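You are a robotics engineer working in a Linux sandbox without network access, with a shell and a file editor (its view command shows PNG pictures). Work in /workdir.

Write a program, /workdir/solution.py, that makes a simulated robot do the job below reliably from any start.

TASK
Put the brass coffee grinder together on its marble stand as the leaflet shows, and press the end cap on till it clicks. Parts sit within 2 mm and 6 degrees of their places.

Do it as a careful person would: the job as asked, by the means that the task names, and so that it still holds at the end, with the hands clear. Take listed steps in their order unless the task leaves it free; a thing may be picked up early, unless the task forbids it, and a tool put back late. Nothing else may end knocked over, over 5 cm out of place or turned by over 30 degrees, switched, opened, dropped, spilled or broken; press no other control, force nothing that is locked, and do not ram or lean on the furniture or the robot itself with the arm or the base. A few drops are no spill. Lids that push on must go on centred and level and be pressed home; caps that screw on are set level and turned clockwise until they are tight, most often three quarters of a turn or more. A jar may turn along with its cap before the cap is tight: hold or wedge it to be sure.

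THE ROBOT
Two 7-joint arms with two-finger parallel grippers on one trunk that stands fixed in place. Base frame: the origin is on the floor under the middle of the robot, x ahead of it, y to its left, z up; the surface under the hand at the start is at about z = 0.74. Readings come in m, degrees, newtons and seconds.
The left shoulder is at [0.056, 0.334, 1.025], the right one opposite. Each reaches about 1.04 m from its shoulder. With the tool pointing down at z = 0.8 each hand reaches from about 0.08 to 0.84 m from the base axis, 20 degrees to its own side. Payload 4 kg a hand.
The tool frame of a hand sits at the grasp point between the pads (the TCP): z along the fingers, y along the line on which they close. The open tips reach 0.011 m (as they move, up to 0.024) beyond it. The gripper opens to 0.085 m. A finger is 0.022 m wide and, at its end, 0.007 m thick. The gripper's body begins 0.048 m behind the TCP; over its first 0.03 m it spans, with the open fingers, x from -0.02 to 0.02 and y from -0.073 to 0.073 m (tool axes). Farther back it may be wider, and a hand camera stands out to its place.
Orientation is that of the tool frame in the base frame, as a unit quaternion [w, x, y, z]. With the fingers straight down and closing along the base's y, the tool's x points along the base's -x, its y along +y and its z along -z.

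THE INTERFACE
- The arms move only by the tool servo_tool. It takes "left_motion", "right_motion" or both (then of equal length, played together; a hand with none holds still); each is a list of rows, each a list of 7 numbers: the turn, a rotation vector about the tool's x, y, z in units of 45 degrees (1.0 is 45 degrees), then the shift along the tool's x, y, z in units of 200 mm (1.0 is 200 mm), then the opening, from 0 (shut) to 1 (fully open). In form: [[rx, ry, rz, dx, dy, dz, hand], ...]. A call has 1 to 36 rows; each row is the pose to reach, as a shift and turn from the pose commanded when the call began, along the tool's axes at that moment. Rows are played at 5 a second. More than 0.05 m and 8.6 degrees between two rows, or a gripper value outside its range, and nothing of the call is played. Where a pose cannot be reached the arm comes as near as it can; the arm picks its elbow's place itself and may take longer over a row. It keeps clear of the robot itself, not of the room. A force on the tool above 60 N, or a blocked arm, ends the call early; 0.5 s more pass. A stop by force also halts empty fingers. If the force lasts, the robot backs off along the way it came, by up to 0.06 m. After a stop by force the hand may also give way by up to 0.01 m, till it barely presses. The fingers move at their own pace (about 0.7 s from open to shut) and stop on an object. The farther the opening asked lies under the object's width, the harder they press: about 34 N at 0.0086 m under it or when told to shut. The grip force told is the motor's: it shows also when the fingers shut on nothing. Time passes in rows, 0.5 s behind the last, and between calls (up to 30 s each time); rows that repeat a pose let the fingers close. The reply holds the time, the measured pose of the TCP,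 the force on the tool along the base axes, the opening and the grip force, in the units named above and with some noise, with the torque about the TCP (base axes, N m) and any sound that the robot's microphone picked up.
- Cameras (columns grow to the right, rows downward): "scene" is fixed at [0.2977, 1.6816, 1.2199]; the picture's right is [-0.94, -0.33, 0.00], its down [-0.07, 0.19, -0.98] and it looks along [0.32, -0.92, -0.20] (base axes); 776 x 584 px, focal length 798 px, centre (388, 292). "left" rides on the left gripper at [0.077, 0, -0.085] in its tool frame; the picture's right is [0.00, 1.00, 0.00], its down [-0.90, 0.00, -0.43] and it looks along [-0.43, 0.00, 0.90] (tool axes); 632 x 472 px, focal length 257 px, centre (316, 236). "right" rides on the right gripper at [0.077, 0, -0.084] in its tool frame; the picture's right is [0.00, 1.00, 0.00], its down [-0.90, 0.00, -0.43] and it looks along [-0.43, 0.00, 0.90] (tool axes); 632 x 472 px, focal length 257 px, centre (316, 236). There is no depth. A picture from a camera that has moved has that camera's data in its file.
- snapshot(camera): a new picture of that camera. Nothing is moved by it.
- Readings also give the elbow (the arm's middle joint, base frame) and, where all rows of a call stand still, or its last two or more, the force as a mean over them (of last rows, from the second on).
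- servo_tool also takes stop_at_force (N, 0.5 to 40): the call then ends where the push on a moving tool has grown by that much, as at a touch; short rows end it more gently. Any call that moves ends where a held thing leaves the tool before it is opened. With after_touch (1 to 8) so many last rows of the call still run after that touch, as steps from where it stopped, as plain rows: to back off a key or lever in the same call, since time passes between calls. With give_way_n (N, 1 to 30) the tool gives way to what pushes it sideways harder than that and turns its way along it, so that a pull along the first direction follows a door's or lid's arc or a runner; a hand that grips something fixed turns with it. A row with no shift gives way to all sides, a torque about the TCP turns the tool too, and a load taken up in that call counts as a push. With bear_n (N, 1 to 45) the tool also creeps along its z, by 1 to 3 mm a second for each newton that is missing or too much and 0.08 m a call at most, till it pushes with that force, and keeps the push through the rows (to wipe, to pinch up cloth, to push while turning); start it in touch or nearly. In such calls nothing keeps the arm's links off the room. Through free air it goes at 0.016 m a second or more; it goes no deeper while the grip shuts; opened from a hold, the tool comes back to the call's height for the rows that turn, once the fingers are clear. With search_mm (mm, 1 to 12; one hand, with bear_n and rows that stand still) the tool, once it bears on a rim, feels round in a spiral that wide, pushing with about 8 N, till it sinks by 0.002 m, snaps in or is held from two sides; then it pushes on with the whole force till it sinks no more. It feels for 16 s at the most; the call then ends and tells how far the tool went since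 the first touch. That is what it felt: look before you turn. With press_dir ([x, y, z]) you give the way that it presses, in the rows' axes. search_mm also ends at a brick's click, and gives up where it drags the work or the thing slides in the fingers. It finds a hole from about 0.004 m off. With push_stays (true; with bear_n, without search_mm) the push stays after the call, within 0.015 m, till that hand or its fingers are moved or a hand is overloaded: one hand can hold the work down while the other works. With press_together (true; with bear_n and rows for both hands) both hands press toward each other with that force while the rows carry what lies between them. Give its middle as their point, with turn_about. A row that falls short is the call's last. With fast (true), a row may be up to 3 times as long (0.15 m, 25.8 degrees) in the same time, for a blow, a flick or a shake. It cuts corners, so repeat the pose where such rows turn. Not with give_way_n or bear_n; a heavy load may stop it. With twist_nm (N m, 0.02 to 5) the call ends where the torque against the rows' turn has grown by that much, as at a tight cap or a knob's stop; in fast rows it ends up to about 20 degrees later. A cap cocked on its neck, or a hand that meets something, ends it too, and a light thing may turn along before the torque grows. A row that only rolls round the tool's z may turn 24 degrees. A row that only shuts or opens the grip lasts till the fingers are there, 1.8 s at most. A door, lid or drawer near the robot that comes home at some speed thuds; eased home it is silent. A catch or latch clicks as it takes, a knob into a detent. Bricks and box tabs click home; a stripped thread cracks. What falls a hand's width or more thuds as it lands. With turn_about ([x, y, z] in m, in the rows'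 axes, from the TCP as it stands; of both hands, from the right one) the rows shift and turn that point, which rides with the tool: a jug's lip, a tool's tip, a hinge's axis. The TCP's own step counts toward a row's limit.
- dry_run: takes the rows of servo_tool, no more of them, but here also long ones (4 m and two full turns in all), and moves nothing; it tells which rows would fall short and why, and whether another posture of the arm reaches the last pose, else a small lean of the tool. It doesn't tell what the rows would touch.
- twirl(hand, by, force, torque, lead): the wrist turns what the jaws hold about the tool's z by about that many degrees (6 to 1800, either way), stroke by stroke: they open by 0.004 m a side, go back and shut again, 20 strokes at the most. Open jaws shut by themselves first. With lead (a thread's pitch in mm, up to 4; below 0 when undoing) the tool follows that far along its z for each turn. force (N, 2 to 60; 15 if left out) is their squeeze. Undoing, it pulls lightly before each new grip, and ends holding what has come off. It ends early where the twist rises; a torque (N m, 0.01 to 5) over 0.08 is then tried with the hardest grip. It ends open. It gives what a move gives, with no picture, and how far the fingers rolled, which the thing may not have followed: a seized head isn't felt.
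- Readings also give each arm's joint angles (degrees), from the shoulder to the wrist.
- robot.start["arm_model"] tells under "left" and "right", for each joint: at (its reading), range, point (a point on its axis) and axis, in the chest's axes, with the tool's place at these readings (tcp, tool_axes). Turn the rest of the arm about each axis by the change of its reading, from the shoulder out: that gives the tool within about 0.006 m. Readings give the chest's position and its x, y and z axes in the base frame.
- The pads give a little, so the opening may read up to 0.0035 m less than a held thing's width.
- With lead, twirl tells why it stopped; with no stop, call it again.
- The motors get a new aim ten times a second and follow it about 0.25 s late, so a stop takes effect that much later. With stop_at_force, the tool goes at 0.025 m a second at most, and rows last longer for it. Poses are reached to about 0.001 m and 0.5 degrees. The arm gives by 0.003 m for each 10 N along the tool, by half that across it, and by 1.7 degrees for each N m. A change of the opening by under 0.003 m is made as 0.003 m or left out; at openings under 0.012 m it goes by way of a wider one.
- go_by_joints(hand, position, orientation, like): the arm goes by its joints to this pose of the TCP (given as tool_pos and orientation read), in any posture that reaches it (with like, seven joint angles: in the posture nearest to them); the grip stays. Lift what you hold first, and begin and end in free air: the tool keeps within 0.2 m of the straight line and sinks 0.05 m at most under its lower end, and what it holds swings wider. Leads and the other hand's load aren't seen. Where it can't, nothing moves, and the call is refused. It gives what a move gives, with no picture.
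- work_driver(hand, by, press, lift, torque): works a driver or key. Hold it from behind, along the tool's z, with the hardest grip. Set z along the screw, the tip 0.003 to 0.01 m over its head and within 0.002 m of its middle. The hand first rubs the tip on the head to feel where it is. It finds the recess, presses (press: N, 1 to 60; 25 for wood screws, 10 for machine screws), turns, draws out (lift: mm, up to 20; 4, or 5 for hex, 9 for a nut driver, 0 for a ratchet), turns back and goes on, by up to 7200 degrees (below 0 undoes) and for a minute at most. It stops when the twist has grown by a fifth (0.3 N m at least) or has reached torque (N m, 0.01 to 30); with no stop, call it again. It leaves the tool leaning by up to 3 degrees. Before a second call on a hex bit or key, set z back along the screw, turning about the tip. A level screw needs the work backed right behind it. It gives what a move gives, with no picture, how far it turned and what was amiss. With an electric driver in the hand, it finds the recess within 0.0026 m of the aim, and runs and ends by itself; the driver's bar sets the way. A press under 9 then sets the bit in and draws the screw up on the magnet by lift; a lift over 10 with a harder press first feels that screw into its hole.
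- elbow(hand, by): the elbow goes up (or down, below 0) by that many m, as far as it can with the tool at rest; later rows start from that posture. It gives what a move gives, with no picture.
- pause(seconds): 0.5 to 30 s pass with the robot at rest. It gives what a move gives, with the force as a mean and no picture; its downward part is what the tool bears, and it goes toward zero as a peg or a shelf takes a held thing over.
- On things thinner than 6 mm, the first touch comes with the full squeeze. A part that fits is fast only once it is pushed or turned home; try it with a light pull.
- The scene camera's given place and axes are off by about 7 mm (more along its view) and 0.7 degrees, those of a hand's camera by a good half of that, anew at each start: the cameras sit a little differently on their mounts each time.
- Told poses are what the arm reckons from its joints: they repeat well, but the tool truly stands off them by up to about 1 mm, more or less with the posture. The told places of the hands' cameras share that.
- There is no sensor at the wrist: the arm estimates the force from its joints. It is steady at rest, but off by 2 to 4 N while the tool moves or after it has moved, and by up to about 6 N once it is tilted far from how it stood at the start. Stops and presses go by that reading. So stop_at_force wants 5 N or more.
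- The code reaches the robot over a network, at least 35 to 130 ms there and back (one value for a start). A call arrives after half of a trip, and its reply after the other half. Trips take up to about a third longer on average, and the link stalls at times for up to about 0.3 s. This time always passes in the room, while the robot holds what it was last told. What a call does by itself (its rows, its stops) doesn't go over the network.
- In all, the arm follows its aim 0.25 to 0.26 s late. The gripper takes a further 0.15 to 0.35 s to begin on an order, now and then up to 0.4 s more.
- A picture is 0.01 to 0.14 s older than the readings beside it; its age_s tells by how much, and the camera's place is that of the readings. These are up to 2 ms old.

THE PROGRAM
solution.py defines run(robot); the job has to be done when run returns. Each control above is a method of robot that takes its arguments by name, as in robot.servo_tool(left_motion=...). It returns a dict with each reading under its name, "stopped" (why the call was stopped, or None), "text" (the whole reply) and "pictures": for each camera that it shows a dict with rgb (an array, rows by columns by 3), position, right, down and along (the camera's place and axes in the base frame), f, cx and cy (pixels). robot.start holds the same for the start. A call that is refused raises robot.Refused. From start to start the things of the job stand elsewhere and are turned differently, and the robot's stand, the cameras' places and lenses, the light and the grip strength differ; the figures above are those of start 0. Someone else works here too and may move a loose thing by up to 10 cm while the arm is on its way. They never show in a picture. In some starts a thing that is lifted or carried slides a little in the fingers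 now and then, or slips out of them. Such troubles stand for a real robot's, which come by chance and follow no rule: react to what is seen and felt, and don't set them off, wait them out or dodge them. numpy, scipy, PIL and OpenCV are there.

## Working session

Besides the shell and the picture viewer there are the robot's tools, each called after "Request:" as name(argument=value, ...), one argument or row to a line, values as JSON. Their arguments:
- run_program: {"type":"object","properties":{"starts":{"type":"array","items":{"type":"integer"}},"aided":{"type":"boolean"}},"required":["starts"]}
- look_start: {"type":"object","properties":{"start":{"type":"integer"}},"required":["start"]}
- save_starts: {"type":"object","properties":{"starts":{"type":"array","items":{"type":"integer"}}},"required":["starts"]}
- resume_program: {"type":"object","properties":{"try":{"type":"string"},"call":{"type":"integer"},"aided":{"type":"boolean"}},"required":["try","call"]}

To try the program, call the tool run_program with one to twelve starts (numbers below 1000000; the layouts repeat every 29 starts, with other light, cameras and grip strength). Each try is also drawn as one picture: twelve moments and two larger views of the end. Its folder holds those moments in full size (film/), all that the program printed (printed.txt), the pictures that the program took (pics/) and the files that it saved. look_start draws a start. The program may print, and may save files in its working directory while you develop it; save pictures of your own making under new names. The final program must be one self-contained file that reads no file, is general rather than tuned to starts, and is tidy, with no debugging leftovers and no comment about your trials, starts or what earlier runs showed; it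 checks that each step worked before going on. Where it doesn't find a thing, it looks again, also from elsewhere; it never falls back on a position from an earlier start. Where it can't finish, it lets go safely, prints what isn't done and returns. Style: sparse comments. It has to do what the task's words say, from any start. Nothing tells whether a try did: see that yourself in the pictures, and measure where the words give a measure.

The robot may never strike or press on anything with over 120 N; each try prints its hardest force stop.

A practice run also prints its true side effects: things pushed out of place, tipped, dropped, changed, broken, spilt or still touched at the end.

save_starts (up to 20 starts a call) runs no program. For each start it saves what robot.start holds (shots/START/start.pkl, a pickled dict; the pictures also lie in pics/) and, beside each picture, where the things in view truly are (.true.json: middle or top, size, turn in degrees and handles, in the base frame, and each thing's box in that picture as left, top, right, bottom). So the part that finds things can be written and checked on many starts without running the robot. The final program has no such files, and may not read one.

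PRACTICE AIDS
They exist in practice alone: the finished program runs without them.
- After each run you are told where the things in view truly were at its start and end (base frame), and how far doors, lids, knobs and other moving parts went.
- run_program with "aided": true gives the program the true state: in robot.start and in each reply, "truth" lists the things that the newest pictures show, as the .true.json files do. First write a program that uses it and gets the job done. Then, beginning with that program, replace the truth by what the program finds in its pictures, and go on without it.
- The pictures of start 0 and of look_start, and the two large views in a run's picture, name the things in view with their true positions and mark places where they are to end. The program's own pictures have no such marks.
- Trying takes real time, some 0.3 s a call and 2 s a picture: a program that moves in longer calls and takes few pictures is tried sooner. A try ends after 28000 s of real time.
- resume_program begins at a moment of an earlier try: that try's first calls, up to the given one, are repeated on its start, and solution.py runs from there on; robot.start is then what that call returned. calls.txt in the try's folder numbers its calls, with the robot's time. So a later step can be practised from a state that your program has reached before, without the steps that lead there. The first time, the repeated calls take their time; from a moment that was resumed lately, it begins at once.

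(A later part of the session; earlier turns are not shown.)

```bash
cd /workdir; cat src/j_job.py
```

```text
# Measuring and assembling

LOW_SLANTS = ((20, 35), (30, 25), (20, 50), (35, 10))
HOVER = 0.007
PROBES = np.vstack([0 * EX, 1.4 * MM * toward(np.array([0, 180, 60, 240, 120, 300]))])


class Gauge(Finder):
    """Measures a held part and its seat, with both cameras where it can."""

    def watches(self, arm, target):
        camera = arm.tool @ arm.mount
        return np.linalg.norm(target - camera.p) < 0.31 and angle(target - camera.p, camera.axis) < 26

    def watchers(self, arm, step):
        return [arm] + [self.other(arm)] * bool(self.watches(self.other(arm), self.mouth(step)))

    def mouth(self, step):
        return self.things[STAND].p + np.mean([entry for _, entry in step.guides]) * EZ

    def watch_seat(self, arm, step, seated, postures):
        """Has the other hand's camera look across the seat, if there is room for it."""
        tool, helper, target = seated @ arm.in_hand.inverse(), self.other(arm), self.mouth(step)
        busy = [(tool + self.clear_height(step) * EZ, step.width, postures[0]), (tool, step.wide, postures[2]),
                (tool.back(BACK_OFF), step.wide, postures[3])]
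        across = unit(flat(target - tool.to_world(arm.mount.p)))
        sight = unit(target - helper.tool.to_world(helper.mount.p))
        points = np.vstack([self.hand_points(tool, width) for tool, width, _ in busy])
        if not (self.watches(helper, target) and abs(unit(flat(sight)) @ across) < 0.65 and -0.6 < sight[2] < -0.15
                and self.gap(helper.tool, FULL_OPEN, points) > 0.015 and self.apart(helper, helper.q, postures)):
            self.view_from(helper, target, (0.19, 0.23, 0.28), LOW_SLANTS, across, busy)
        elif helper.opening < FULL_OPEN:
            self.grip(helper, FULL_OPEN)

    def fit_held(self, arm, views, reach, in_hand=None):
        """The held part's score and pose; it can have slid, or turned between the pads."""
        in_hand = in_hand or arm.in_hand
        part, axes, others, expected = arm.held.part, arm.tool.R, self.occluders(), arm.tool @ in_hand
        pivot = in_hand.to_local(EZ * 0.015)
        free = np.vstack([freedom([2, 0.5, 2], [1, 5], 1, axes), freedom(0, 0, 6 * (part is CRANK), expected.R)])
        shifts, options = grid((reach, 0, reach), 0.6, axes), []
        for degrees in (0, -3, 3, -6, 6, -11, 11, -17, 17)[:5 if reach < 5 else None]:
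            turned = moved(expected, np.r_[0, 0, 0, np.radians(degrees) * axes[:, 1]], expected.to_world(pivot))
            scores = slide(views, [(part, turned)], shifts, others) * (1 - 0.006 * abs(degrees))
            scores *= 1 - 0.03 * np.linalg.norm(shifts, axis=1) / MM
            options.append((scores.max(), turned + shifts[scores.argmax()]))
        pose = fit(views, part, best_of(options)[1], free, others, (2.5, 2, 1.5), pivot, expected)
        return max(support(views, part, pose, others), default=0), pose

    def measure_hold(self, arm):
        """Sees how the part sits in the hand; where it isn't as it was, tries every place along it."""
        view, grip = self.look(arm), arm.held
        score, pose = self.fit_held(arm, [view], reach=8)
        self.note('hold', round(score, 2), (pose.p - (arm.tool @ arm.in_hand).p) @ arm.tool.R * 1000, np.degrees(rotvec(pose.R @ (arm.tool @ arm.in_hand).R.T)) @ arm.tool.R)
        if score < 0.38:
            pads = (fingertip(grip.width) - 0.009) * EZ
            holds = [Pose(pads - R @ (grip.at + z * EZ), R) for z in np.arange(0.002, grip.part.height, 0.009)
                     for R in spin(EY, [0, -28, 28]) @ arm.in_hand.R]
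            better, far = best_of([self.fit_held(arm, [view], 8, hold) for hold in holds])
            self.note('  wide', round(better, 2), (far.p - (arm.tool @ arm.in_hand).p) * 1000, angle(far.axis, (arm.tool @ arm.in_hand).axis))
            if better > score + 0.07:
                arm.in_hand = arm.tool.inverse() @ far
            if better > score + 0.07 or grip.part not in self.dropped:
                raise Slid(f"the {grip.part.name} has slid in the fingers")
        if score > 0.25:
            arm.in_hand = arm.tool.inverse() @ pose
        return view

    def tell_bearing_side(self, arm, view):
        """A bearing's two sides differ but little; one that has fallen may lie on either."""
        part, shifts, options = arm.held.part, grid((2, 2, 1), 0.5), []
        for side in (Pose(), Pose(part.height * EZ, spin(EX, 180))):
            pose = arm.tool @ arm.in_hand @ side
            pose = pose + shifts[slide([view], [(part, pose)], shifts).argmax()]
            pose = fit([view], part, pose, freedom(1, 2), reaches=(2, 1.5, 1.5))
            bias = (0.005 if part in self.dropped else 0.06) * (pose.tilt < 90)
            options.append((sum(support([view], part, pose)) + bias, side))
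        self.note('side', [round(float(score), 3) for score, _ in options])
        arm.in_hand = arm.in_hand @ best_of(options)[1]

    def assembly(self):
        return [(part, self.things[part]) for part in [STAND] + self.placed if part is not CRANK]

    def watch(self, arm, step):
        """Pictures of the seat, and whether they show the assembly; notes it if that has been moved a little."""
        views, shifts = [self.look(watcher) for watcher in self.watchers(arm, step)], grid((24, 24, 0), 1.5)
        scores = slide(views, self.assembly(), shifts, self.occluders() + [(step.part, arm.tool @ arm.in_hand)], 1.5)
        shift, seen = shifts[scores.argmax()], scores.max() > 0.15
        self.note('  watch', round(scores.max(), 2), shift * 1000)
        if seen and np.linalg.norm(shift) > 3.5 * MM:
            self.remember(STAND, self.things[STAND] + shift)
        return views, seen

    def register(self, view, level, others):
        """How far from its known place a view shows the assembly near a level, and how clearly."""
        items = [(part, pose) for part, pose in self.assembly() if pose.p[2] + part.height > level - 0.07]
        shifts = grid((7, 7, 3), 1)
        scores = slide([view], items, shifts, others) * (1 - shifts ** 2 @ [1, 1, 4] / 0.02 ** 2)
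        shifts = shifts[scores.argmax()] + grid((1, 1, 0.7), 0.33)
        scores = slide([view], items, shifts, others, 0.5) * (1 - shifts ** 2 @ [1, 1, 4] / 0.02 ** 2)
        return shifts[scores.argmax()], scores.max()

    def find_mouth(self, view, guide, level, others):
        """Where a view shows the guide's axis at a level; None where it doesn't show the assembly."""
        shift, score = self.register(view, level, others)
        pose, shifts, slender = self.things[guide] + shift, grid((2, 2, 0), 0.5), guide is SPINDLE
        pivot = (level - self.things[guide].p[2]) * EZ
        scores = slide([view], [(guide, pose)], shifts, others) * (1 - (shifts ** 2).sum(1) / 0.005 ** 2)
        free = freedom([1, 1, 0.1], 0.3 * slender, 5 * slender)
        mouth = fit([view], guide, pose + shifts[scores.argmax()], free, others, (2, 1.5), pivot, pose).to_world(pivot)
        self.note('  mouth', shift * 1000, round(score, 2), (mouth - pose.to_world(pivot)) * 1000)
        return mouth if score > 0.2 else None

    def compare(self, arm, step, guide, entry):
        """Sees where the guide's mouth is and, from that, where the held part is. Returns the seat."""
        views, level, expected = self.watch(arm, step)[0], self.things[STAND].p[2] + entry, arm.tool @ arm.in_hand
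        others = self.occluders() + [(step.part, expected)]
        seen = [(view, own) for view in views if (own := self.find_mouth(view, guide, level, others)) is not None]
        if not seen:
            raise StandMoved(f"the seat of the {step.part.name} is not to be seen")
        mouth = seen[0][1]
        score, held = self.fit_held(arm, [view.shifted(mouth - own) for view, own in seen], reach=4)
        self.note('  held', round(score, 2), (held.p - expected.p) * 1000)
        if score > 0.3:
            arm.in_hand = arm.tool.inverse() @ held
        else:
            self.measure_hold(arm)
        return mouth + (step.seat - entry) * EZ

    def off_axis(self, views, part, pose):
        """How far a part near this pose is from the stand's axis; each view tells that across its line of sight."""
        stand, others = self.things[STAND], self.occluders(part) + [(part, pose)]
        sides, offsets = [0.1 * EX, 0.1 * EY], [0, 0]
        for view in views:
            foot = spot_near(view, STAND, stand, grid((6, 6, 3), 1), others)
            seen = foot and spot_near(view, part, pose + (foot.p - stand.p), grid((2.5, 2.5, 1.5), 0.5), others)
            if seen and np.linalg.norm(flat(seen.p - foot.p)) < 4 * MM:
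                sides.append(unit(np.cross(EZ, seen.p - view.camera.p)))
                offsets.append(sides[-1] @ (seen.p - foot.p))
        return np.linalg.lstsq(np.array(sides), offsets, rcond=None)[0]

    def inspect(self, arm, step):
        """How far a part that is let go is over its seat, tilted and turned; None where it isn't seen."""
        part, others, views = step.part, self.occluders(), []
        seated = self.things[part]
        for watcher in self.watchers(arm, step):
            view = self.look(watcher)
            shift, clearness = self.register(view, seated.p[2], others)
            views += [view.shifted(-shift)] * int(clearness > 0.2)
        shifts, options = grid((0.7, 0.7, 7), 0.7) + 5 * MM * EZ, []
        for yaw in np.arange(-30, 31, 3) if part is CRANK else [0]:
            pose = Pose(seated.p, seated.R @ spin(EZ, yaw) @ spin(EY, 4 * (part is CRANK)))
            scores = slide(views, [(part, pose)], shifts, others) * (1 - 20 * np.abs(shifts[:, 2]))
            options.append((scores.max(), pose + shifts[scores.argmax()]))
        free = freedom([0.7, 0.7, 3], 3, 4 * (part is CRANK))
        pose = fit(views, part, best_of(options)[1], free, others, (3, 2, 1.5), 0 * EZ)
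        score = max(support(views, part, pose, others), default=0)
        self.note('  inspect', len(views), round(score, 2), (pose.p - seated.p) * 1000, round(pose.tilt, 1), round(bearing(pose.R[:, 0]), 1))
        if score > 0.28:
            return pose.p[2] - seated.p[2], pose.tilt, wrap(bearing(pose.R[:, 0]) - bearing(seated.R[:, 0]))
        return None


class Job(Gauge):
    def close_on(self, arm, grip, grasp, pose):
        tool = pose @ grasp
        self.move(arm, tool.back(0.022))
        left = self.feel(arm, tool, force=8, step=0.005)
        if left < 3 * MM:
            self.grip(arm, 0)
        if left >= 3 * MM or abs(arm.width - grip.width + MM) > 3.5 * MM:
            self.note('grasp', left, arm.width)
            self.grip(arm, grip.wide)
            self.move(arm, arm.tool.back(BACK_OFF))
            raise Trouble(f"the fingers did not close on the {grip.part.name}")
        arm.held, arm.in_hand = grip, arm.tool.inverse() @ pose
        arm.in_hand.p[1] -= arm.in_hand.to_world(grip.at + grip.band.mean() * EZ)[1]
        self.forget(grip.part)

    def let_go(self, arm, way=BACK_OFF):
        grip, arm.held = arm.held, None
        self.grip(arm, grip.width + 0.014)
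        with contextlib.suppress(Trouble):
            self.move(arm, arm.tool.back(way), step=0.02)

    def lift(self, arm, step, least=0.0):
        """Raises the hand by so much at least; over the stand, till its part is clear of what stands there."""
        if self.over_stand((arm.tool @ arm.in_hand).p):
            least = max(least, step.seat + self.clear_height(step) + 0.012 - self.height(arm))
        self.move(arm, arm.tool + least * EZ, step=0.012)

    def bring_in(self, arm):
        """Takes a part that lay near the table's edge well over the table."""
        way = 0.1 - self.table_room(arm.tool.p)
        goal = arm.tool + way * unit(flat(self.things[BOARD].p - arm.tool.p))
        if way > 0.01 and self.gap(goal, arm.width, self.obstacles(), (arm.held.part, arm.in_hand)) > 0.02:
            self.make_room(arm, goal)
            self.move(arm, goal, step=0.02)

    def fetch(self, step):
        """Picks the part up and returns the hand; None where the part has fallen right onto its seat."""
        for _ in range(5):
            pose = self.locate(step.part)
            if np.linalg.norm(pose.p - self.seat(step).p) < 3 * MM and pose.tilt < 5:
                self.remember(step.part, Pose(self.seat(step).p, spin(EZ, -90)))
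                self.placed.append(step.part)
                return None
            plan = self.plan_grasp(step, pose)
            if plan is None:
                self.shove(step.part, pose)
                continue
            arm, grip, grasp, near, posture = plan
            self.note('plan', step.part.name, arm.name, grip is step, round(angle(grasp.axis, -EZ)), posture.round())
            self.tried.append((arm, near.R))
            arm.opening = grip.wide
            self.make_room(arm, near, pose @ grasp, pose @ grasp + 0.04 * EZ)
            self.travel(arm, near, posture)
            seen = self.confirm(step.part, arm)
            if seen and np.linalg.norm(seen.p - pose.p) < 0.008 and angle(seen.axis, pose.axis) < 8:
                if step.part is not CRANK:
                    seen = Pose(seen.p, swing(pose.axis, seen.axis) @ pose.R)
                self.close_on(arm, grip, grasp, seen)
                self.lift(arm, step, 0.04)
                self.bring_in(arm)
                view = self.measure_hold(arm)
                if step.part in (BLACK, COPPER):
                    self.tell_bearing_side(arm, view)
                return arm
        raise Trouble(f"the {step.part.name} is never where it was last seen")

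    def shove(self, part, pose):
        try:
            if self.over_stand(pose.p):
                raise Trouble(f"the {part.name} hangs where it cannot be grasped")
            arm, path, posture = self.shoving(part, pose)
            self.note('shove', part.name, arm.name, (path[2].p - path[1].p) * 1000, round(angle(path[0].axis, -EZ)))
            seen = self.approach(arm, part, path, posture)
            if seen and self.feel(arm, path[1] + flat(seen.p - pose.p), step=0.005) < 3 * MM:
                self.feel(arm, path[2] + flat(seen.p - pose.p), force=10, step=0.005)
                self.last_seen[part] = seen.p + (path[2].p - path[1].p)
            self.move(arm, arm.tool.back(BACK_OFF))
        finally:
            self.forget(part)

    def approach(self, arm, shape, path, posture):
        """Goes to the start of a path and shuts the fingers; returns the thing's pose if it is still there."""
        arm.opening, pose = FULL_OPEN, self.things[shape]
        self.make_room(arm, *path)
        self.travel(arm, path[0], posture)
        seen = self.confirm(shape, arm)
        self.grip(arm, 0)
        return seen if seen and np.linalg.norm(seen.p - pose.p) < 0.008 else None

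    def hand_over(self, giver, step):
        """Passes the part to the other hand in a grasp that will do for the seat; returns that hand, or None."""
        way, taker = self.passing(step, self.takeovers(step), giver, giver.held, giver.in_hand), self.other(giver)
< truncated lines 257-303 >
... arm.tool.p) - 2 * MM * EZ
            aim = aim + shift
            if self.servo(arm, arm.rows([arm.tool + shift], 0.01, 2))["stopped"]:
                aim = arm.tool.p
                break
            self.note('   push', (arm.tool.p - start) * 1000, arm.force)
        self.servo(arm, arm.rows([arm.tool + (arm.tool.p - aim)], 0.004, 2))
        self.note('   eased', (arm.tool.p - start) * 1000, arm.force)
        self.check_hold(arm)

    def holding(self, arm, seated, height):
        """The tool pose that has the part in line with its seat, at a height over the stand's foot."""
        return (seated + (height - arm.held.seat) * EZ) @ arm.in_hand.inverse()

    def align(self, arm, seated, guide, entry):
        """Hovers over the guide's mouth until the part is in line with it; returns the seated pose."""
        for look in range(3):
            seated = Pose(self.compare(arm, arm.held, guide, entry), seated.R)
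            held, goal = arm.tool @ arm.in_hand, self.holding(arm, seated, entry + 0.004)
            self.note('align', guide.name, (held.p - seated.p - (entry - arm.held.seat) * EZ) * 1000, round(held.tilt, 1))
            if look and np.linalg.norm(flat(held.p - seated.p)) < 0.6 * MM and held.tilt < 1.5:
                break
            self.move(arm, goal)
            if np.linalg.norm(flat(goal.p - arm.tool.p)) > 0.35 * MM:
                self.move(arm, goal)
            self.note('  moved', (arm.tool.p - goal.p) * 1000)
        return seated

    def enter(self, arm, tries, entry):
        """Dips the part at one seated pose after another till it goes in; returns that pose, or None."""
        for k, seated in enumerate(tries):
            if k:
                self.move(arm, arm.tool + 0.003 * EZ)
                self.move(arm, self.holding(arm, seated, entry + 0.003))
            goal = self.holding(arm, seated, max(entry - 0.0045, arm.held.seat + arm.held.drop))
            self.feel(arm, goal, step=0.002)
            self.note('entered', k, round((self.height(arm) - entry) * 1000, 1), (arm.tool.p - goal.p) * 1000)
            if self.height(arm) < entry - 2.2 * MM:
                return seated
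        return None

    def lower(self, arm, step, seated):
        """Brings the part down from guide to guide, as far as it goes; returns the seated pose."""
        self.clicked, home = False, step.seat + step.drop
        for guide, entry in step.guides:
            if self.height(arm) > entry:
                if self.feel(arm, self.holding(arm, seated, entry + HOVER), step=0.005) > 3 * MM:
                    return seated
                aligned = self.align(arm, seated, guide, entry)
                seated = self.enter(arm, [aligned + probe for probe in PROBES], entry)
                if seated is None:
                    return aligned
        if step.part is CRANK:
            turned = [Pose(seated.p, seated.R @ spin(EZ, yaw)) for yaw in (0, 16, -16, 32, -32, 45)]
            self.enter(arm, turned, SQUARE)
        self.feel(arm, self.holding(arm, seated, home), step=0.002)
        self.note('lowered', round((self.height(arm) - step.seat) * 1000, 1), arm.force)
        if step.part is CAP or self.height(arm) > home + 1.5 * MM:
            self.push(arm, self.height(arm) - home + (2.5 if step.part is CAP else 1) * MM)
            self.note('pushed', round((self.height(arm) - step.seat) * 1000, 1), arm.force)
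        return seated

    def insert(self, arm, step):
        way = arm.held is step and self.seating(arm, step, arm.in_hand)
        if not way:
            taker = self.hand_over(arm, step)
            way, arm = taker and self.seating(taker, step, taker.in_hand), taker or arm
        if not way:
            return self.put_down(arm)
        _, seated, postures = way
        seated, clear = seated - step.drop * EZ, self.clear_height(step)
        self.watch_seat(arm, step, seated, postures)
        self.make_room(arm, *[(seated + rise * EZ) @ arm.in_hand.inverse() for rise in (0, clear / 2)])
        self.travel(arm, (seated + (clear + 0.012) * EZ) @ arm.in_hand.inverse(), postures[0])
        self.measure_hold(arm)
        if not self.watch(arm, step)[1]:
            raise StandMoved("the stand is not where it was")
        seated = Pose(self.seat(step).p, seated.R)
        self.move(arm, (seated + (clear + 0.005) * EZ) @ arm.in_hand.inverse())
        try:
            self.settle(arm, step, seated)
        except Trouble:
            if not arm.held:
                self.grip(arm, step.width + 0.014)
            self.lift(arm, step)
            raise

    def nudge(self, arm, shift, most):
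        goal = arm.tool + unit(shift) * min(np.linalg.norm(shift), most)
        for _ in range(3):
            if np.linalg.norm(flat(goal.p - arm.tool.p)) > 0.3 * MM:
                self.move(arm, goal)
        self.note('centre', -shift * 1000, (arm.tool.p - goal.p) * 1000, arm.force)

    def settle(self, arm, step, seated):
        """Sets the part on its seat and lets go; where it stays high, lifts it a little and tries again."""
        for attempt in range(4):
            seated = self.lower(arm, step, seated)
            if self.height(arm) < step.seat + step.drop + (4 if step.part is CAP else 1.8) * MM:
                if step.part in BODY:  # or else the play adds up in the stack
                    off = self.off_axis(self.watch(arm, step)[0], step.part, arm.tool @ arm.in_hand)
                    self.nudge(arm, -off, 1.5 * MM)
                grasp, released = arm.in_hand.inverse(), arm.tool @ arm.in_hand
                self.remember(step.part, Pose(self.seat(step).p, seated.R))
                self.let_go(arm)
                seen = self.inspect(arm, step)
                if seen is None:
                    self.lose(step.part, seated.p)
                    raise Trouble(f"the {step.part.name} is not to be seen on its seat")
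                high, tilt, _ = seen
                if step.part is CAP or (high < 2.5 * MM and tilt < 8) or attempt > 1:
                    self.placed.append(step.part)
                    if step.part is CRANK:
                        self.aim_crank(arm)
                    elif step.part is CAP:
                        self.finish_top(arm, step, grasp, released)
                    return
                self.close_on(arm, step, grasp, Pose(seated.p + high * EZ, released.R))
            above = [entry for _, entry in step.guides if entry > self.height(arm) - 0.004]
            self.move(arm, arm.tool + (min(above, default=self.height(arm)) + HOVER - self.height(arm)) * EZ, step=0.01)
            self.measure_hold(arm)
        raise Trouble(f"the {step.part.name} does not go down on its seat")

    def aim_crank(self, arm):
        """Where the crank points amiss, leads its knob round between loose fingers, on past its play, and back."""
        knob, loose, play, way = SPARE_GRIPS[CRANK], 0.003, 12.0, 0
        for _ in range(4):
            seen = self.inspect(arm, CRANK_STEP)
            if seen is None:
                break
            yaw = seen[2]
            if abs(yaw) < 2.5:
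                return
            seated, play, way = self.things[CRANK], np.clip(play - way * yaw, 0, 20), -np.sign(yaw)
            poses = [Pose(seated.p, spin(EZ, t) @ seated.R) for t in (*np.linspace(yaw, way * play, 5), 0)]
            grasps = [Pose(knob.at + 0.012 * EZ - fingertip(knob.width) * R[:, 2], R)
                      for R in (leaning(heading, lean) for heading in (0, 180) for lean in (0, 25, 50))]
            paths = [[poses[0] @ grasp.back(BACK_OFF)] + [pose @ grasp for pose in poses] for grasp in grasps]
            arm, path, posture = self.easiest(paths, knob.wide, self.obstacles(CRANK))
            self.note('aim', arm.name, yaw, play, round(angle(path[0].axis, -EZ)))
            arm.opening = knob.wide
            self.make_room(arm, *path)
            self.travel(arm, path[0], posture)
            if self.feel(arm, path[1], step=0.005) < 3 * MM:
                self.grip(arm, knob.width + loose)
                self.move(arm, *path[2:], step=0.003)
                self.grip(arm, knob.wide)
            self.move(arm, arm.tool.back(BACK_OFF), step=0.02)
        print("The crank may still point amiss.")

    def press_cap(self):
        """Presses on the cap with shut fingertips till it clicks; a leaning hand uses the tips' lower end."""
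        top = self.things[CAP].to_world(CAP.height * EZ)
        stances = list(itertools.product(HEADINGS, (0, 15, 30, 40)))
        tools = [Pose(top, leaning(heading, lean)) @ Pose([-0.008 * (lean > 0), 0, -fingertip(0)])
                 for heading, lean in stances]
        paths = [[tool + 0.035 * EZ, tool + 0.015 * EZ] for tool in tools]
        for _ in range(2):
            if self.clicked:
                return
            arm, path, posture = self.easiest(paths, 0, self.obstacles(), np.array(stances)[:, 1] / 20)
            arm.opening, goal = 0, path[1] - 0.015 * EZ
            self.note('press', arm.name, round(angle(goal.axis, -EZ)))
            self.make_room(arm, *path)
            self.travel(arm, path[0], posture)
            self.feel(arm, goal)
            self.push(arm, arm.tool.p[2] - goal.p[2] + 4 * MM)
            self.move(arm, path[0])

    def finish_top(self, arm, step, grasp, cap):
        """Sees to the crank and the click, which draw the spindle aside within its play; then centres it."""
        near, posture, seated = arm.tool, arm.q, self.things[CAP]
        self.aim_crank(arm)
        self.press_cap()
        if np.abs(arm.q - posture).max() > 1 or len(self.watchers(arm, step)) < 2:
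            self.watch_seat(arm, step, cap, [posture] * 4)
            arm.opening = step.width + 0.014
            self.travel(arm, near, posture)
        cap = cap + (seated.p[2] - cap.p[2] - 3 * MM) * EZ  # the pads may now reach farther down
        for _ in range(3 if self.clicked else 0):
            off = self.off_axis(map(self.look, self.watchers(arm, step)), CAP, seated)
            self.note('cap off', len(self.watchers(arm, step)), off * 1000, (np.array(self.truth['end cap']['centre']) - self.truth['marble stand']['centre']) * 1000)
            if np.linalg.norm(off) < 0.9 * MM:
                return
            try:
                self.close_on(arm, step, grasp, cap)
                self.nudge(arm, flat(cap.p - (arm.tool @ arm.in_hand).p) - off, 2.5 * MM)
                cap = arm.tool @ arm.in_hand
            finally:
                self.remember(CAP, seated)
                if arm.held:
                    self.let_go(arm)

    def fit_part(self, step):
        self.tried, slid = [], False
        for attempt in range(12):
            try:
                self.level_stand()
                arm = next((a for a in self.arms if a.held), None)
                if arm and (slid or attempt % 3 == 2):
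                    slid = False
                    self.put_down(arm)
                elif arm := arm or self.fetch(step):
                    self.insert(arm, step)
            except Trouble as trouble:
                print("Setback:", trouble)
                slid = isinstance(trouble, Slid)
                if isinstance(trouble, StandMoved):
                    self.forget(STAND)
            if step.part in self.placed:
                return
        raise Trouble(f"the {step.part.name} could not be fitted")

    def level_stand(self):
        """Draws a stand that rests on the board's edge wholly onto the board, or off it, by its recess."""
        for attempt in range(5):
            stand = self.locate(STAND)
            depth, outward = self.board_edge(stand.p)
            if self.placed or (stand.tilt < 2 and not -STAND.radius + MM < depth < 0.012):
                for arm in self.arms:
                    arm.middle = stand.p[1]
                return self.remember(STAND, Pose([*stand.p[:2], self.ground(stand.p)]))
            for arm in self.arms:
                if arm.held:
                    self.put_down(arm)
            ends = [stand.p + (depth - goal) * outward for goal in (0.015, -STAND.radius - 0.005 - 0.002 * attempt)]
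            points = self.obstacles(STAND, BOARD)[:, :2]
            costs = [np.linalg.norm(end - stand.p) + (np.linalg.norm(points - end[:2], axis=1).min() < 0.066)
                     for end in ends]
            self.note('drag', stand.p * 1000, stand.tilt, depth, costs)
            self.drag_stand(stand, ends[int(np.argmin(costs))])
        raise Trouble("the stand does not stand level")

    def drag_stand(self, stand, end):
        way, tip = unit(flat(end - stand.p)), fingertip(0)
        first = stand.to_world(0.019 * EZ)
        last = np.r_[end[:2], self.ground(end) + (0.019 if self.ground(end) > TABLE else 0.024)] + 0.0165 * way
        tools = [Pose(first - tip * R[:, 2], R) for R in (leaning(h, lean) for lean in (0, 10) for h in HEADINGS)]
        paths = [[tool + 0.06 * EZ, tool, tool + (last - first)] for tool in tools]
        self.forget(STAND)  # it goes along, so it is not in the way
        arm, path, posture = self.easiest(paths, 0, self.obstacles())
        self.remember(STAND, stand)
        seen = self.approach(arm, STAND, path, posture)
        if seen and self.feel(arm, path[1] + (seen.p - stand.p), step=0.005) < 3 * MM:
            aim = arm.tool.p
            for _ in range(4):
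                aim = aim + (path[2].p - arm.tool.p)
                left = self.feel(arm, path[2], force=20)
                self.note('dragged', left, arm.force)
                if left < 1.5 * MM or np.linalg.norm(aim - arm.tool.p) > 0.02:
                    break
            self.move(arm, arm.tool + (arm.tool.p - aim) - 0.005 * way)
            self.remember(STAND, Pose(np.r_[end[:2], self.ground(end)]))
        if seen:
            self.move(arm, arm.tool + 0.07 * EZ)
            self.grip(arm, FULL_OPEN)
            self.confirm(STAND, arm)

    def work(self):
        self.survey()
        for step in STEPS:
            self.fit_part(step)
        self.press_cap()
        if not self.clicked:
            raise Trouble("the end cap has not clicked")

    def withdraw(self, arm):
        """Puts down what the hand holds, on a free spot or else right below, and takes the hand clear."""
        with contextlib.suppress(Trouble):
            if arm.held:
                self.put_down(arm)
        with contextlib.suppress(Trouble):
            if arm.held:
                self.feel(arm, arm.tool + (TABLE - arm.tool.p[2]) * EZ)
                self.let_go(arm)
        with contextlib.suppress(Trouble):
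            arm.opening = 0 if arm.held else FULL_OPEN
            self.park(arm)


def run(robot):
    job = Job(robot)
    try:
        job.work()
    except Trouble as trouble:
        missing = [step.part.name for step in STEPS if step.part not in job.placed]
        print(f"Not finished: {trouble}. Parts not fitted: {', '.join(missing) or 'none'}.")
    finally:
        for arm in job.arms:
            job.withdraw(arm)
```

```bash
cd /workdir; cat src/h_plan.py; cat aid.py; cat stress.txt; ls -d */ | head -50; ls tries 2>/dev/null | tail -30
```

```text
# Planning

LEANS = (0, 15, 30, 45, 60, 75, 90, 105, 120, 135, 150, 165, 180, -15, -30, -45, -60, -75, -90, -120, -150)
RESTING_TILTS = (0, 15, 30, 45, 90, 180)
BACK_OFF, SHOVE = 0.065, 0.055
ALOFT = Pose([0.52, 0, 1.1])


def pad_places(grip, lean):
    """Places (ahead of the axis, up it) for the tips' middle, with the worth and the depth of each grip."""
    low, high = grip.band
    ups = np.arange(low - 0.008, high + 0.0081, max(0.5 * MM, (high - low) / 16))
    places = np.array(list(itertools.product(np.arange(-14, 14.1, 1) * MM, ups)))
    R = leaning(0, lean)[[0, 2]]
    touch = np.stack([0 * places[:, :1] + np.zeros(16), np.linspace(low, high, 16) + 0 * places[:, :1]], -1)
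    across, along = np.moveaxis((touch - places[:, None]) @ R[:, [0, 2]], -1, 0)
    margin = np.minimum(0.011 - np.abs(across), np.minimum(-along, 0.035 + along))
    worth = np.minimum(1, np.clip(margin / 0.004, 0, 1).mean(1) * (high - low) / min(high - low, 0.018))
    worth += 0.2 * ramp(margin.max(1), 0, 0.009) - 0.5 * np.abs(places[:, 1] - low) - np.abs(across.mean(1))
    order = np.argsort(-worth)[:(margin.max(1) > 1.2 * MM).sum()]
    return places[order], worth[order], places[order, 1] - 0.011 * abs(np.sin(np.radians(lean)))


class Planner(Rig):
    """Chooses grasps, and the poses in which a held part is put down."""

    def grasps(self, grip, pose, to_seat):
        """Tool poses in the part's frame that keep the hand off the surface, with costs and keys to their kind."""
        centres, halves = hand_boxes(grip.width)
        halves[4:] += 3 * MM
        corners = (centres[:, None] + halves[:, None] * CORNERS).reshape(-1, 3) - fingertip(grip.width) * EZ
        stack_top = self.seat(grip).p[2] + grip.band[0] + 3 * MM if to_seat and self.over_stand(pose.p) else 0
        out = []
        for lean in LEANS:
            places, worth, lowest = pad_places(grip, lean)
            if to_seat:
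                places, worth, lowest = (values[lowest >= grip.lowest] for values in (places, worth, lowest))
            for heading in HEADINGS:
                R = leaning(heading, lean)
                if (pose.R @ R)[2, 2] > -0.2:
                    continue
                tips = grip.at + places[:, :1] * toward(heading) + places[:, 1:] * EZ
                hand = corners @ (pose.R @ R).T
                hand = pose.to_world(tips)[:, None] + hand[hand[:, 2] < hand[:, 2].min() + 0.013]
                over_arm = grip.part is CRANK and abs(R[0, 1]) > 0.3
                room = (hand[..., 2] - np.maximum(stack_top, self.floor(hand))).min(1)
                free = np.flatnonzero((room > -0.2 * MM) & (lowest > (4.5 * MM if over_arm else -1)))
                if len(free):
                    k = free[0]
                    cost = 3 * (1.2 - worth[k]) + (abs(lean - grip.lean) / 45 + (lean < 0) if to_seat else 0)
                    key = lean, tuple(places[k].round(4)), heading % grip.period if grip.period else 0
                    out.append((cost, Pose(tips[k] - fingertip(grip.width) * R[:, 2], R), key))
        return out

    def surroundings(self, part, pose):
        """Points on the other things, without those of the surface that the part rests on."""
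        points = self.obstacles(part)
        return points[points[:, 2] > pose.to_world(part.hull)[:, 2].min() + 2.5 * MM]

    def can_take(self, grip, pose, grasp, points):
        tool, own = pose @ grasp, grasp.to_local(grip.part.hull)
        centres, halves = hand_boxes(grip.width)
        if box_gap(own, centres[4:], halves[4:]) < 3 * MM or box_gap(own, centres[:4], halves[:4]) < -0.6 * MM:
            return False
        if self.gap(tool, grip.width, points) < 2.5 * MM:
            return False
        points = np.vstack([points, pose.to_world(grip.part.hull)])
        return all(self.gap(tool.back(back), grip.wide, points) > 2.5 * MM + back / 8
                   for back in np.linspace(0, BACK_OFF, 4))

    def choose_grasp(self, grip, pose, destination):
        """The best hand, grasp and posture for which destination(arm, grip, part in hand) finds a way."""
        grasps = self.grasps(grip, pose, destination == self.seating)
        if not grasps:
            return None
        tools, options = [pose @ grasp for _, grasp, _ in grasps], []
        for arm in self.arms:
            postures, strain = arm.solve(tools)
            for earlier in [R for hand, R in self.tried if hand is arm]:
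                strain += [np.trace(earlier.T @ tool.R) > 2.7 for tool in tools]
            options += [(strain[k] + grasps[k][0], k, arm, postures[k]) for k in np.flatnonzero(np.isfinite(strain))]
        points, takeable, ways, best, least = self.surroundings(grip.part, pose), {}, {}, None, np.inf
        for cost, k, arm, posture in sorted(options, key=lambda option: option[0]):
            if cost + 0.2 > least:
                break
            _, grasp, key = grasps[k]
            if k not in takeable:
                takeable[k] = self.can_take(grip, pose, grasp, points)
            if not takeable[k]:
                continue
            if (arm, key) not in ways:
                ways[arm, key] = destination(arm, grip, grasp.inverse())
            way = ways[arm, key]
            if way and cost + way[0] < least:
                near = tools[k].back(BACK_OFF)
                postures = arm.chain.follow(posture, [near, tools[k] + 0.04 * EZ])
                if postures:
                    best, least = (arm, grip, grasp, near, postures[0]), cost + way[0]
        return best

    def plan_grasp(self, step, pose):
        """A grasp that will do for the seat; else one to hand the part over with, or to lay it elsewhere."""
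        plan = self.choose_grasp(step, pose, self.seating)
        if plan is None:
            passing = functools.partial(self.passing, step, self.takeovers(step))
            plan = self.choose_grasp(SPARE_GRIPS.get(step.part, step), pose, passing)
        if plan is None:
            plan = self.choose_grasp(step, pose, functools.partial(self.resting, self.free_spots(step, pose.p)[:24:8]))
        return plan

    def easiest(self, paths, width, points, extra=0.0, margin=0.005):
        """Of several paths of the tool, the one that is easiest to follow: the arm, the path and its first posture."""
        options = []
        for arm in self.arms if paths else []:
            postures, costs = arm.solve([path[0] for path in paths])
            options += [option for option in zip(costs + extra, [arm] * len(paths), paths, postures)
                        if np.isfinite(option[0])]
        for _, arm, path, posture in sorted(options, key=lambda option: option[0]):
            sweep = [a.blend(b, t) for a, b in zip(path, path[1:]) for t in (0, 0.33, 0.67, 1)]
            if all(self.gap(tool, width, points) > margin for tool in sweep) and arm.chain.follow(posture, path):
                return arm, path, posture
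        raise Trouble("neither hand can get there")

    def shoving(self, part, pose):
        """A way for shut fingers to push a part to where it has more room."""
        hull, middle = pose.to_world(part.hull), pose.to_world(part.middle)
        points, paths, costs = self.surroundings(part, pose), [], []
        tree, low, board = cKDTree(points), hull[:, 2].min() + 2 * MM, TABLE + BOARD.height + 2 * MM
        levels = [low] + [board] * int(low + 3 * MM < board < hull[:, 2].max() - 2 * MM)
        for heading in HEADINGS:
            way = toward(heading)
            end = middle + SHOVE * way
            room = [tree.query(hull[::3] + length * way)[0].min() for length in np.linspace(0, SHOVE, 6)]
            if min(room) < min(room[0] - 1.5 * MM, 4 * MM) or self.table_room(end) < 0.06:
                continue
            for across, lean, level in itertools.product(range(0, 360, 45), (0, 25, 50), levels):
                R = leaning(heading + across, lean)
                tool = Pose(np.r_[middle[:2], level + 0.011 * abs(R[2, 0])] - fingertip(0) * R[:, 2], R)
                back = next((back for back in np.arange(0.012, 0.1, 0.003)
                             if box_gap((tool - back * way).to_local(hull[::3]), *hand_boxes(0)) > 4 * MM), 0.1)
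                first, last = tool - back * way, tool + (SHOVE + 4 * MM - back) * way
                paths.append([first.back(BACK_OFF), first, last, last.back(BACK_OFF)])
                awkward = 2 * (across % 90 > 0) + (level > low)
                costs.append(awkward - 100 * min(room[-1], 0.04) + 10 * abs(end[0] - 0.58))
        return self.easiest(paths, 0, points, np.array(costs), 1.5 * MM)

    def seat(self, step):
        return self.things[STAND] + step.seat * EZ

    def clear_height(self, step):
        """How far over its seat a part's foot is clear of all that stands on the stand."""
        top = TIP[1] * MM if SPINDLE in self.placed else step.guides[0][1]
        return top + 0.012 - step.seat

    def lowering(self, arm, grip, in_hand, parts, rise, points, extra=0.0):
        """Of the part's poses, the easiest that the hand can come down to and leave: cost, pose, postures."""
        tools = [part @ in_hand.inverse() for part in parts]
        postures, costs = arm.solve([tool + rise * EZ for tool in tools])
        costs = costs + extra + arm.solve(tools)[1] / 2
        for k in np.argsort(costs)[:np.isfinite(costs).sum()]:
            tool, loose = tools[k], grip.width + 0.014
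            left = np.vstack([points, parts[k].to_world(grip.part.hull)])
            if (all(self.gap(tool + h * EZ, grip.width, points) > -0.4 * MM for h in np.linspace(0, rise, 7))
                    and self.gap(tool, loose, points) > 2 * MM
                    and all(self.gap(tool.back(b), loose, left) > 2 * MM for b in (0.02, 0.04, BACK_OFF))):
                path = arm.chain.follow(postures[k], [tool + rise / 2 * EZ, tool, tool.back(BACK_OFF)])
                if path:
                    return costs[k], parts[k], [postures[k]] + path
        return None

    def seating(self, arm, step, in_hand):
        """A way to bring the held part down on its seat. The crank is to point to the right."""
        seat = self.seat(step) + step.drop * EZ
        if step.period:
            yaws = -90 + np.arange(0, 360, step.period)
        else:
            yaws = HEADINGS - bearing(np.cross(EZ, in_hand.R[1]))
        parts = [Pose(seat.p, spin(EZ, yaw)) for yaw in yaws]
        return self.lowering(arm, step, in_hand, parts, self.clear_height(step) + 0.012, self.obstacles(step.part))

    def takeovers(self, step):
        """The grasps of a part in the air that would do for its seat, with cost and hand, the best first."""
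        ways, out = {}, []
        for (cost, grasp, key), arm in itertools.product(self.grasps(step, ALOFT, True), self.arms):
            if (arm, key) not in ways:
                ways[arm, key] = self.seating(arm, step, grasp.inverse())
            if ways[arm, key]:
                out.append((cost + ways[arm, key][0], arm, grasp))
        return sorted(out, key=lambda option: option[0])

    def passing(self, step, takeovers, giver, grip, in_hand):
        """A way to hand the part over: cost, the taker's grasp, the part's pose and both postures."""
        held, taker = in_hand.inverse(), self.other(giver)
        points = np.vstack([self.hand_points(ALOFT @ held, width) for width in (grip.width, grip.wide)])
        options = ((cost, grasp) for cost, arm, grasp in takeovers if arm is taker
                   and angle(grasp.axis, held.axis) > 105 and self.can_take(step, ALOFT, grasp, points))
        for cost, grasp in itertools.islice(options, 6):
            level = swing(grasp.axis - held.axis, giver.side * EY)
            parts = [Pose(ALOFT.p - R @ step.part.middle, R) for R in spin(EY, HEADINGS) @ level]
            (giving, strain), (taking, more) = giver.solve([part @ held for part in parts]), taker.solve(
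                [part @ grasp.back(2 * BACK_OFF) for part in parts])
            for k in np.argsort(strain + more)[:np.isfinite(strain + more).sum()]:
                if (taker.chain.follow(taking[k], [parts[k] @ grasp])
                        and giver.chain.follow(giving[k], [parts[k] @ held.back(2 * BACK_OFF)])):
                    return (cost + strain[k] + more[k]) / 4, grasp, parts[k], giving[k], taking[k]
        return None

    def free_spots(self, grip, near):
        """Level places with room for the hand, the nearest first."""
        spots = np.array([[x, y, 0] for x in np.arange(0.44, 0.76, 0.02) for y in np.arange(-0.44, 0.45, 0.02)])
        spots[:, 2] = self.ground(spots)
        reach = grip.part.reach + 0.015
        level = np.all([self.floor(spots + reach * toward(h)) == spots[:, 2] for h in range(0, 360, 45)], 0)
        points = self.obstacles(grip.part, BOARD)[::5, :2]
        room = np.array([np.linalg.norm(points - spot[:2], axis=1).min() for spot in spots])
        cost = np.linalg.norm(flat(spots - near), axis=1) + 6 * np.maximum(0, 0.11 - room) + abs(spots[:, 0] - 0.58)
        usable = level & (room > reach + 0.01) & (self.table_room(spots) > reach + 0.04)
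        return spots[usable][np.argsort(cost[usable])]

    def resting(self, spots, arm, grip, in_hand):
        """A way to put the held part down on a free spot, as nearly upright as the hand allows."""
        closing, points = unit(flat(in_hand.R[1])), self.obstacles(grip.part)
        for k, tilt in enumerate((94,) if grip.part is SPINDLE else RESTING_TILTS):
            for spot in spots:
                parts = []
                for R in spin(closing, [tilt, -tilt] if tilt % 180 else [tilt]):
                    rise = (0.5 * MM - (grip.part.hull @ R[2]).min()) * EZ
                    if (R @ in_hand.R.T)[2, 2] < -0.15:
                        parts += [Pose(spot + rise - flat(S @ grip.part.middle), S) for S in spin(EZ, HEADINGS) @ R]
                way = parts and self.lowering(arm, grip, in_hand, parts, 0.04, points, 1.8 * k)
                if way:
                    return way
        return None
import pickle as _pickle, time as _time, traceback as _tb, builtins as _b
np.set_printoptions(precision=1, suppress=True, linewidth=200)
ORDER = [STAND] + [step.part for step in STEPS]
_NAMES = dict(zip(['marble stand','grinder cup','black bearing','burr spindle','burr ring','grinder barrel','copper bearing','domed lid','red collar','grinder crank','end cap'], ORDER))
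_notes = open('notes.txt', 'w')
class Logged(Job):
    def __init__(self, robot):
        self.truth = {}; self.clock = 0; self.log = []; self.tag = ''; self.ncall = 0
        outer = self
        class R:
            Refused = robot.Refused; start = robot.start
            def __getattr__(s, name):
                def f(**k):
                    try: r = getattr(robot, name)(**k)
                    except robot.Refused as e:
                        outer.note('  refused', name, str(e)[:300]); raise
                    outer.ncall += 1
                    outer.clock = r.get('clock', outer.clock); outer.seen(r)
                    if name != 'dry_run' and (r.get('stopped') or any('reach' in key and 'every row' not in key for key in r) or r.get('heard')):
                        outer.note('  reply', name, r.get('stopped'), [(key, r[key]) for key in r if not key.startswith(('left_','right_','chest','pictures','truth','text','clock','stopped'))])
                    return r
                return f
        super().__init__(R()); self.seen(robot.start)
    def seen(self, r):
        t = r.get('truth') or []
        self.fresh = {x['name']: x for x in (t if isinstance(t, list) else t['things'])}
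        self.truth.update(self.fresh)
    def note(self, *a):
        if a[0] == 'compare':
            _, view, guide, held, gs, hs = a
            a = ('  cmp', 'guide', guide*1000, 'held-guide', (held.p-guide)*1000, 'axis', np.degrees(held.axis[:2]), 'scores %.2f %.2f' % (gs, hs))
        if a[0] == 'search': a = (*a[:2], [(s, (p*1000).round().astype(int).tolist()) for s, p in a[2]])
        _b.print(f'[{self.ncall} {self.clock:.0f}s]', *a, file=_notes, flush=True)
    def look(self, arm):
        v = super().look(arm)
        self.log.append(dict(n=self.ncall, tag=[f.name for f in _tb.extract_stack()[-4:-1]], arm=arm.name, png=cv2.imencode('.png', v.rgb)[1], f=v.f,
            cam=(v.camera.p, v.camera.R), hands=[(t.p, t.R, w) for t, w in v.hands], truth=dict(self.fresh),
            things={s.name: (p.p, p.R) for s, p in self.things.items()}, placed=[s.name for s in self.placed],
            held=[(a.name, a.held.part.name, a.in_hand.p, a.in_hand.R) for a in self.arms if a.held]))
        return v
    def park(self, arm):
        self.note('park', arm.name); super().park(arm)
    def inspect(self, arm, step):
        r = super().inspect(arm, step)
        key = [k for k, s in _NAMES.items() if s is step.part][0]; t = self.truth.get(key); s = self.truth.get('marble stand')
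        if t and s: self.note('TRUE', key, (np.array(t['centre'])-s['centre'])[:2]*1000, 'z %.0f' % ((t['foot_top_z'][0]-s['foot_top_z'][0]-step.seat)*1000), 'tilt', t['tilt'], 'yaw', t['yaw'])
        return r
    def call(self, *a, **k):
        if self.errors > MAX_ERRORS: raise KeyboardInterrupt
        return super().call(*a, **k)
    errors = 0
    def fit_part(self, step):
        self.note('=====', step.part.name)
        super().fit_part(step)
    skew = 0; soft = False; drops = {}
    def insert(self, arm, step):
        key = next((k for k in self.drops if step.part.name.startswith(k)), None)
        way = key and arm.held is step and self.seating(arm, step, arm.in_hand)
        if way:
            r, b, h = self.drops.pop(key); self.note('DROP', key, r, b, h)
            pose = Pose(self.things[STAND].p + r * MM * toward(b) + (self.clear_height(step) + step.seat + 0.012) * EZ, way[1].R)
            self.travel(arm, pose @ arm.in_hand.inverse())
            for _ in range(30):
                if pose.p[2] > self.things[STAND].p[2] + h * MM and self.gap((pose + -0.01 * EZ) @ arm.in_hand.inverse(), step.wide, self.obstacles(), (step.part, arm.in_hand)) > 0.003: pose = pose + -0.01 * EZ
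            self.move(arm, pose @ arm.in_hand.inverse()); self.grip(arm, step.width + 0.012); self.call('pause', seconds=1.0); arm.width = 0; self.check_hold(arm)
        super().insert(arm, step)
    mids = ()
    def align(self, arm, seated, guide, entry):
        key = next((k for k in self.mids if arm.held.part.name.startswith(k)), None)
        if key:
            self.mids.remove(key); self.note('DROP mid', key)
            self.grip(arm, arm.held.width + 0.014); self.call('pause', seconds=1.0); arm.width = 0; self.check_hold(arm)
        return super().align(arm, seated, guide, entry)
    def choose_grasp(self, step, pose, destination):
        key = [k for k, s in _NAMES.items() if s is step.part][0]; t = self.truth.get(key)
        if t and destination == self.seating: self.note('POSE', step.part.name, 'tilt %.0f true %s' % (pose.tilt, t['tilt']), (pose.to_world(step.part.middle) - t['centre']) * 1000)
        return super().choose_grasp(step, pose, destination)
    def close_on(self, arm, step, *a):
        super().close_on(arm, step, *a)
        if step.part is SPINDLE and self.skew: arm.in_hand = arm.in_hand @ Pose(R=spin(EZ, self.skew)); self.skew = 0
    def push(self, arm, depth):
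        if (self.soft or SOFT_ALL) and arm.held and arm.held.part is CAP: return
        super().push(arm, depth)
    def survey(self):
        super().survey()
        if not STRESS: return
        s = self.things[STAND].p; c = self.things[CUP].p
        key = min(STRESS, key=lambda k: np.hypot(k[0] - c[0], k[1] - c[1])); todo = STRESS[key]
        if np.hypot(key[0] - c[0], key[1] - c[1]) > 0.005: return
        self.note('stress', todo); self.drops = {}
        for name, value in todo.items():
            if name in ('skew', 'soft', 'mids'): setattr(self, name, value)
            else: self.drops[name] = value
STRESS = @STRESS@
MAX_ERRORS = 14
SOFT_ALL = False
_init = Trouble.__init__
def _count(s, *a):
    Logged.errors += 'refused' not in a[0]; _init(s, *a); _job[0].note('TROUBLE', *a)
Trouble.__init__ = _count
_job = []
def run(robot):
    job = Logged(robot); _job.append(job)
    try:
        job.work()
        for arm in job.arms: job.withdraw(arm)
    except BaseException: job.note(_tb.format_exc()); print(_tb.format_exc().splitlines()[-1])
    _pickle.dump(job.log, open('log.pkl', 'wb'))
    print('placed', len(job.placed), 'clicked', job.clicked, 'cpu %.0f' % _time.process_time())
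{(0.563, 0.083): {'cup': (3, 0, 0), 'spindle': (0, 0, 0), 'burr': (4, 90, 0), 'lid': (2, 90, 0)}, (0.531, 0.165): {'mids': ['black', 'barrel', 'lid'], 'skew': -12},
 (0.541, 0.161): {'mids': ['copper', 'crank'], 'end': (72, 60, 40)}, (0.665, 0.26): {'mids': ['spindle', 'end'], 'skew': -18, 'burr': (0, 0, 0)},
 (0.532, 0.252): {'barrel': (0, 0, 0), 'lid': (0, 0, 0), 'red': (0, 0, 0), 'skew': 12}, (0.553, 0.2): {'black': (0, 0, 0), 'copper': (0, 0, 0), 'end': (0, 0, 0), 'crank': (0,0,0)}}
pics/
runs/
shots/
src/
src_036/
src_039/
src_043/
start0/
```

```bash
cd /workdir; ls runs | tail -30; ls runs/043_start5019 runs/043_start5019/film; ls runs/043_start5019/pics | tail -12; cat runs/043_start5019/printed.txt; sed -n 280,345p runs/043_start5019/calls.txt | cut -c1-200; cat t72.py t73.py
```

```text
041_start4060
041_start4061
041_start4062
041_start4063
041_start4064
041_start4065
042_start4056
042_start4063
042_start4066
042_start4068
042_start4073
042_start4076
042_start4079
042_start4081
042_start4082
042_start4085
042_start4088
042_start4102
043_start5012
043_start5013
043_start5014
043_start5015
043_start5016
043_start5017
043_start5018
043_start5019
043_start5020
043_start5021
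043_start5022
043_start5023
runs/043_start5019:
calls.txt
film
film.png
pics
printed.txt
solution.py

runs/043_start5019/film:
00_0s.png
01_66s.png
02_100s.png
03_143s.png
04_197s.png
05_280s.png
06_347s.png
07_485s.png
08_674s.png
09_830s.png
10_969s.png
11_1090s.png
874_left.json
874_left.png
876_left.json
876_left.png
878_left.json
878_left.png
881_right.json
881_right.png
883_right.json
883_right.png
885_right.json
885_right.png
Setback: the black bearing slipped out of the fingers
Setback: the copper bearing slipped out of the fingers
Setback: the copper bearing is nowhere to be seen
Setback: the copper bearing is nowhere to be seen
Setback: the copper bearing is nowhere to be seen
Setback: the copper bearing is nowhere to be seen
Setback: the copper bearing is nowhere to be seen
Setback: the copper bearing is nowhere to be seen
Setback: the copper bearing is nowhere to be seen
Setback: the copper bearing is nowhere to be seen
Setback: the copper bearing is nowhere to be seen
Setback: the copper bearing is nowhere to be seen
Setback: the copper bearing is nowhere to be seen
Not finished: the copper bearing could not be fitted. Parts not fitted: copper bearing, lid, red collar, crank, end cap.
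280 310.5 s snapshot
281 312.6 s servo_tool
282 315.6 s go_by_joints
283 315.6 s snapshot
284 319.4 s go_by_joints
285 319.4 s snapshot
286 319.7 s dry_run
287 320.9 s servo_tool
288 321.0 s dry_run
289 322.7 s servo_tool
290 325.0 s servo_tool
291 325.1 s dry_run
292 326.6 s servo_tool
293 326.7 s snapshot
294 329.2 s servo_tool
295 331.8 s go_by_joints
296 333.6 s go_by_joints
297 335.1 s pause
298 337.0 s servo_tool
299 340.3 s go_by_joints
300 340.4 s snapshot
301 342.0 s go_by_joints
302 342.0 s snapshot
303 345.1 s go_by_joints
304 345.1 s snapshot
305 347.1 s go_by_joints
306 347.1 s snapshot
307 349.1 s go_by_joints
308 349.2 s snapshot
309 353.1 s go_by_joints
310 353.1 s snapshot
311 356.0 s go_by_joints
312 356.1 s snapshot
313 357.9 s go_by_joints
314 357.9 s snapshot
315 359.7 s go_by_joints
316 359.8 s snapshot
317 361.6 s go_by_joints
318 361.8 s snapshot
319 366.9 s go_by_joints
320 367.0 s snapshot
321 369.0 s go_by_joints
322 369.1 s snapshot
323 371.3 s go_by_joints
324 371.4 s snapshot
325 376.2 s go_by_joints
326 376.3 s snapshot
327 378.3 s go_by_joints
328 378.3 s snapshot
329 380.2 s go_by_joints
330 380.5 s snapshot
331 382.7 s go_by_joints
332 382.8 s snapshot
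333 384.8 s go_by_joints
334 384.9 s snapshot
335 391.6 s go_by_joints
336 391.6 s snapshot
337 393.5 s go_by_joints
338 393.6 s snapshot
339 395.5 s go_by_joints
340 395.6 s snapshot
341 399.6 s go_by_joints
342 399.6 s snapshot
343 402.1 s go_by_joints
344 402.2 s snapshot
345 403.9 s go_by_joints
from dev import *
class R: start=start(0)
def picview(run,name):
    c=json.load(open(f'runs/{run}/pics/{name}.json')); rgb=cv2.imread(f'runs/{run}/pics/{name}.png')[...,::-1].copy()
    cam=campose(c); return View(dict(rgb=rgb,f=c['f'],cx=316,cy=236),cam,[(cam@MOUNT.inverse(),FULL_OPEN)])
class J(Job):
    def note(self,*a):
        if a[0]=='search': self.found=a[2]
    def table_grid(self):
        x, y = np.meshgrid(np.arange(0.13, 0.38, 0.004), np.arange(-0.45, 0.45, 0.004), indexing="ij")
        points = self.things[BOARD].to_world(np.dstack([x, y, 0 * x])); points[..., 2] = self.floor(points); return points
job=J(R); job.things={BOARD:Pose([0.685,0.075,TABLE])}; job.clutter=np.zeros((1,3))
for names in (['333_left','335_left'],['337_left','340_left','342_left'],['355_left','357_left','359_left'],['372_left','374_left','376_left']):
    V=[picview('043_start5019',n) for n in names]; job.forget(COPPER); job.search(V,COPPER,enough=0.3)
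    print(names,sorted([(s,(p*1000).round().tolist()) for s,p in job.found])[::-1][:4],job.things.get(COPPER) and round(job.things[COPPER].tilt))
worst={}
for f in sorted(glob.glob('runs/04[12]_*/log.pkl')):
    L=pickle.load(open(f,'rb')); V=[viewof(l) for l in L if 'overview' in l['tag']][:7]
    job.things={s:p for s,p in itemsof(L[9]).items()}
    for shape in SEARCH_ORDER[1:]:
        keep=job.things.get(shape); job.dropped={shape}; job.search(V,shape,enough=9)
        b=job.things[BOARD]; s=max([s for s,p in job.found if b.to_local(p)[0]>0.16],default=0); worst.setdefault(shape.name,[]).append(s)
for k,v in worst.items(): print(k,np.sort(v)[::-1][:8])
from dev import *
from multiprocessing import Pool
class R: start=start(0)
class J(Job):
    def note(self,*a):
        if a[0]=='search': self.found=a[2]
    def table_grid(self):
        x, y = np.meshgrid(np.arange(0.13, 0.27, 0.004), np.arange(-0.83, 0.45, 0.004), indexing="ij")
        points = self.things[BOARD].to_world(np.dstack([x, y, 0 * x])); points[..., 2] = self.floor(points); return points
def one(f):
    job=J(R); job.clutter=np.zeros((1,3)); out=[]
    L=pickle.load(open(f,'rb')); V=[viewof(l) for l in L if 'overview' in l['tag']][:7]
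    job.things={s:p for s,p in itemsof(L[9]).items()}
    for shape in (CAP,SPINDLE,RING):
        job.dropped={shape}; job.search(V,shape,enough=9); b=job.things[BOARD]
        out+=[(shape.name,s,*(b.to_local(p)[:2]*1000).round().astype(int).tolist()) for s,p in job.found if b.to_local(p)[0]>0.16 and s>0.45]
    return out
with Pool(4) as p: res=sum(p.map(one,sorted(glob.glob('runs/04[12]_*/log.pkl'))),[])
for n in ('end cap','spindle','burr ring'): print(n,sorted([r[1:] for r in res if r[0]==n])[::-1][:14])
```

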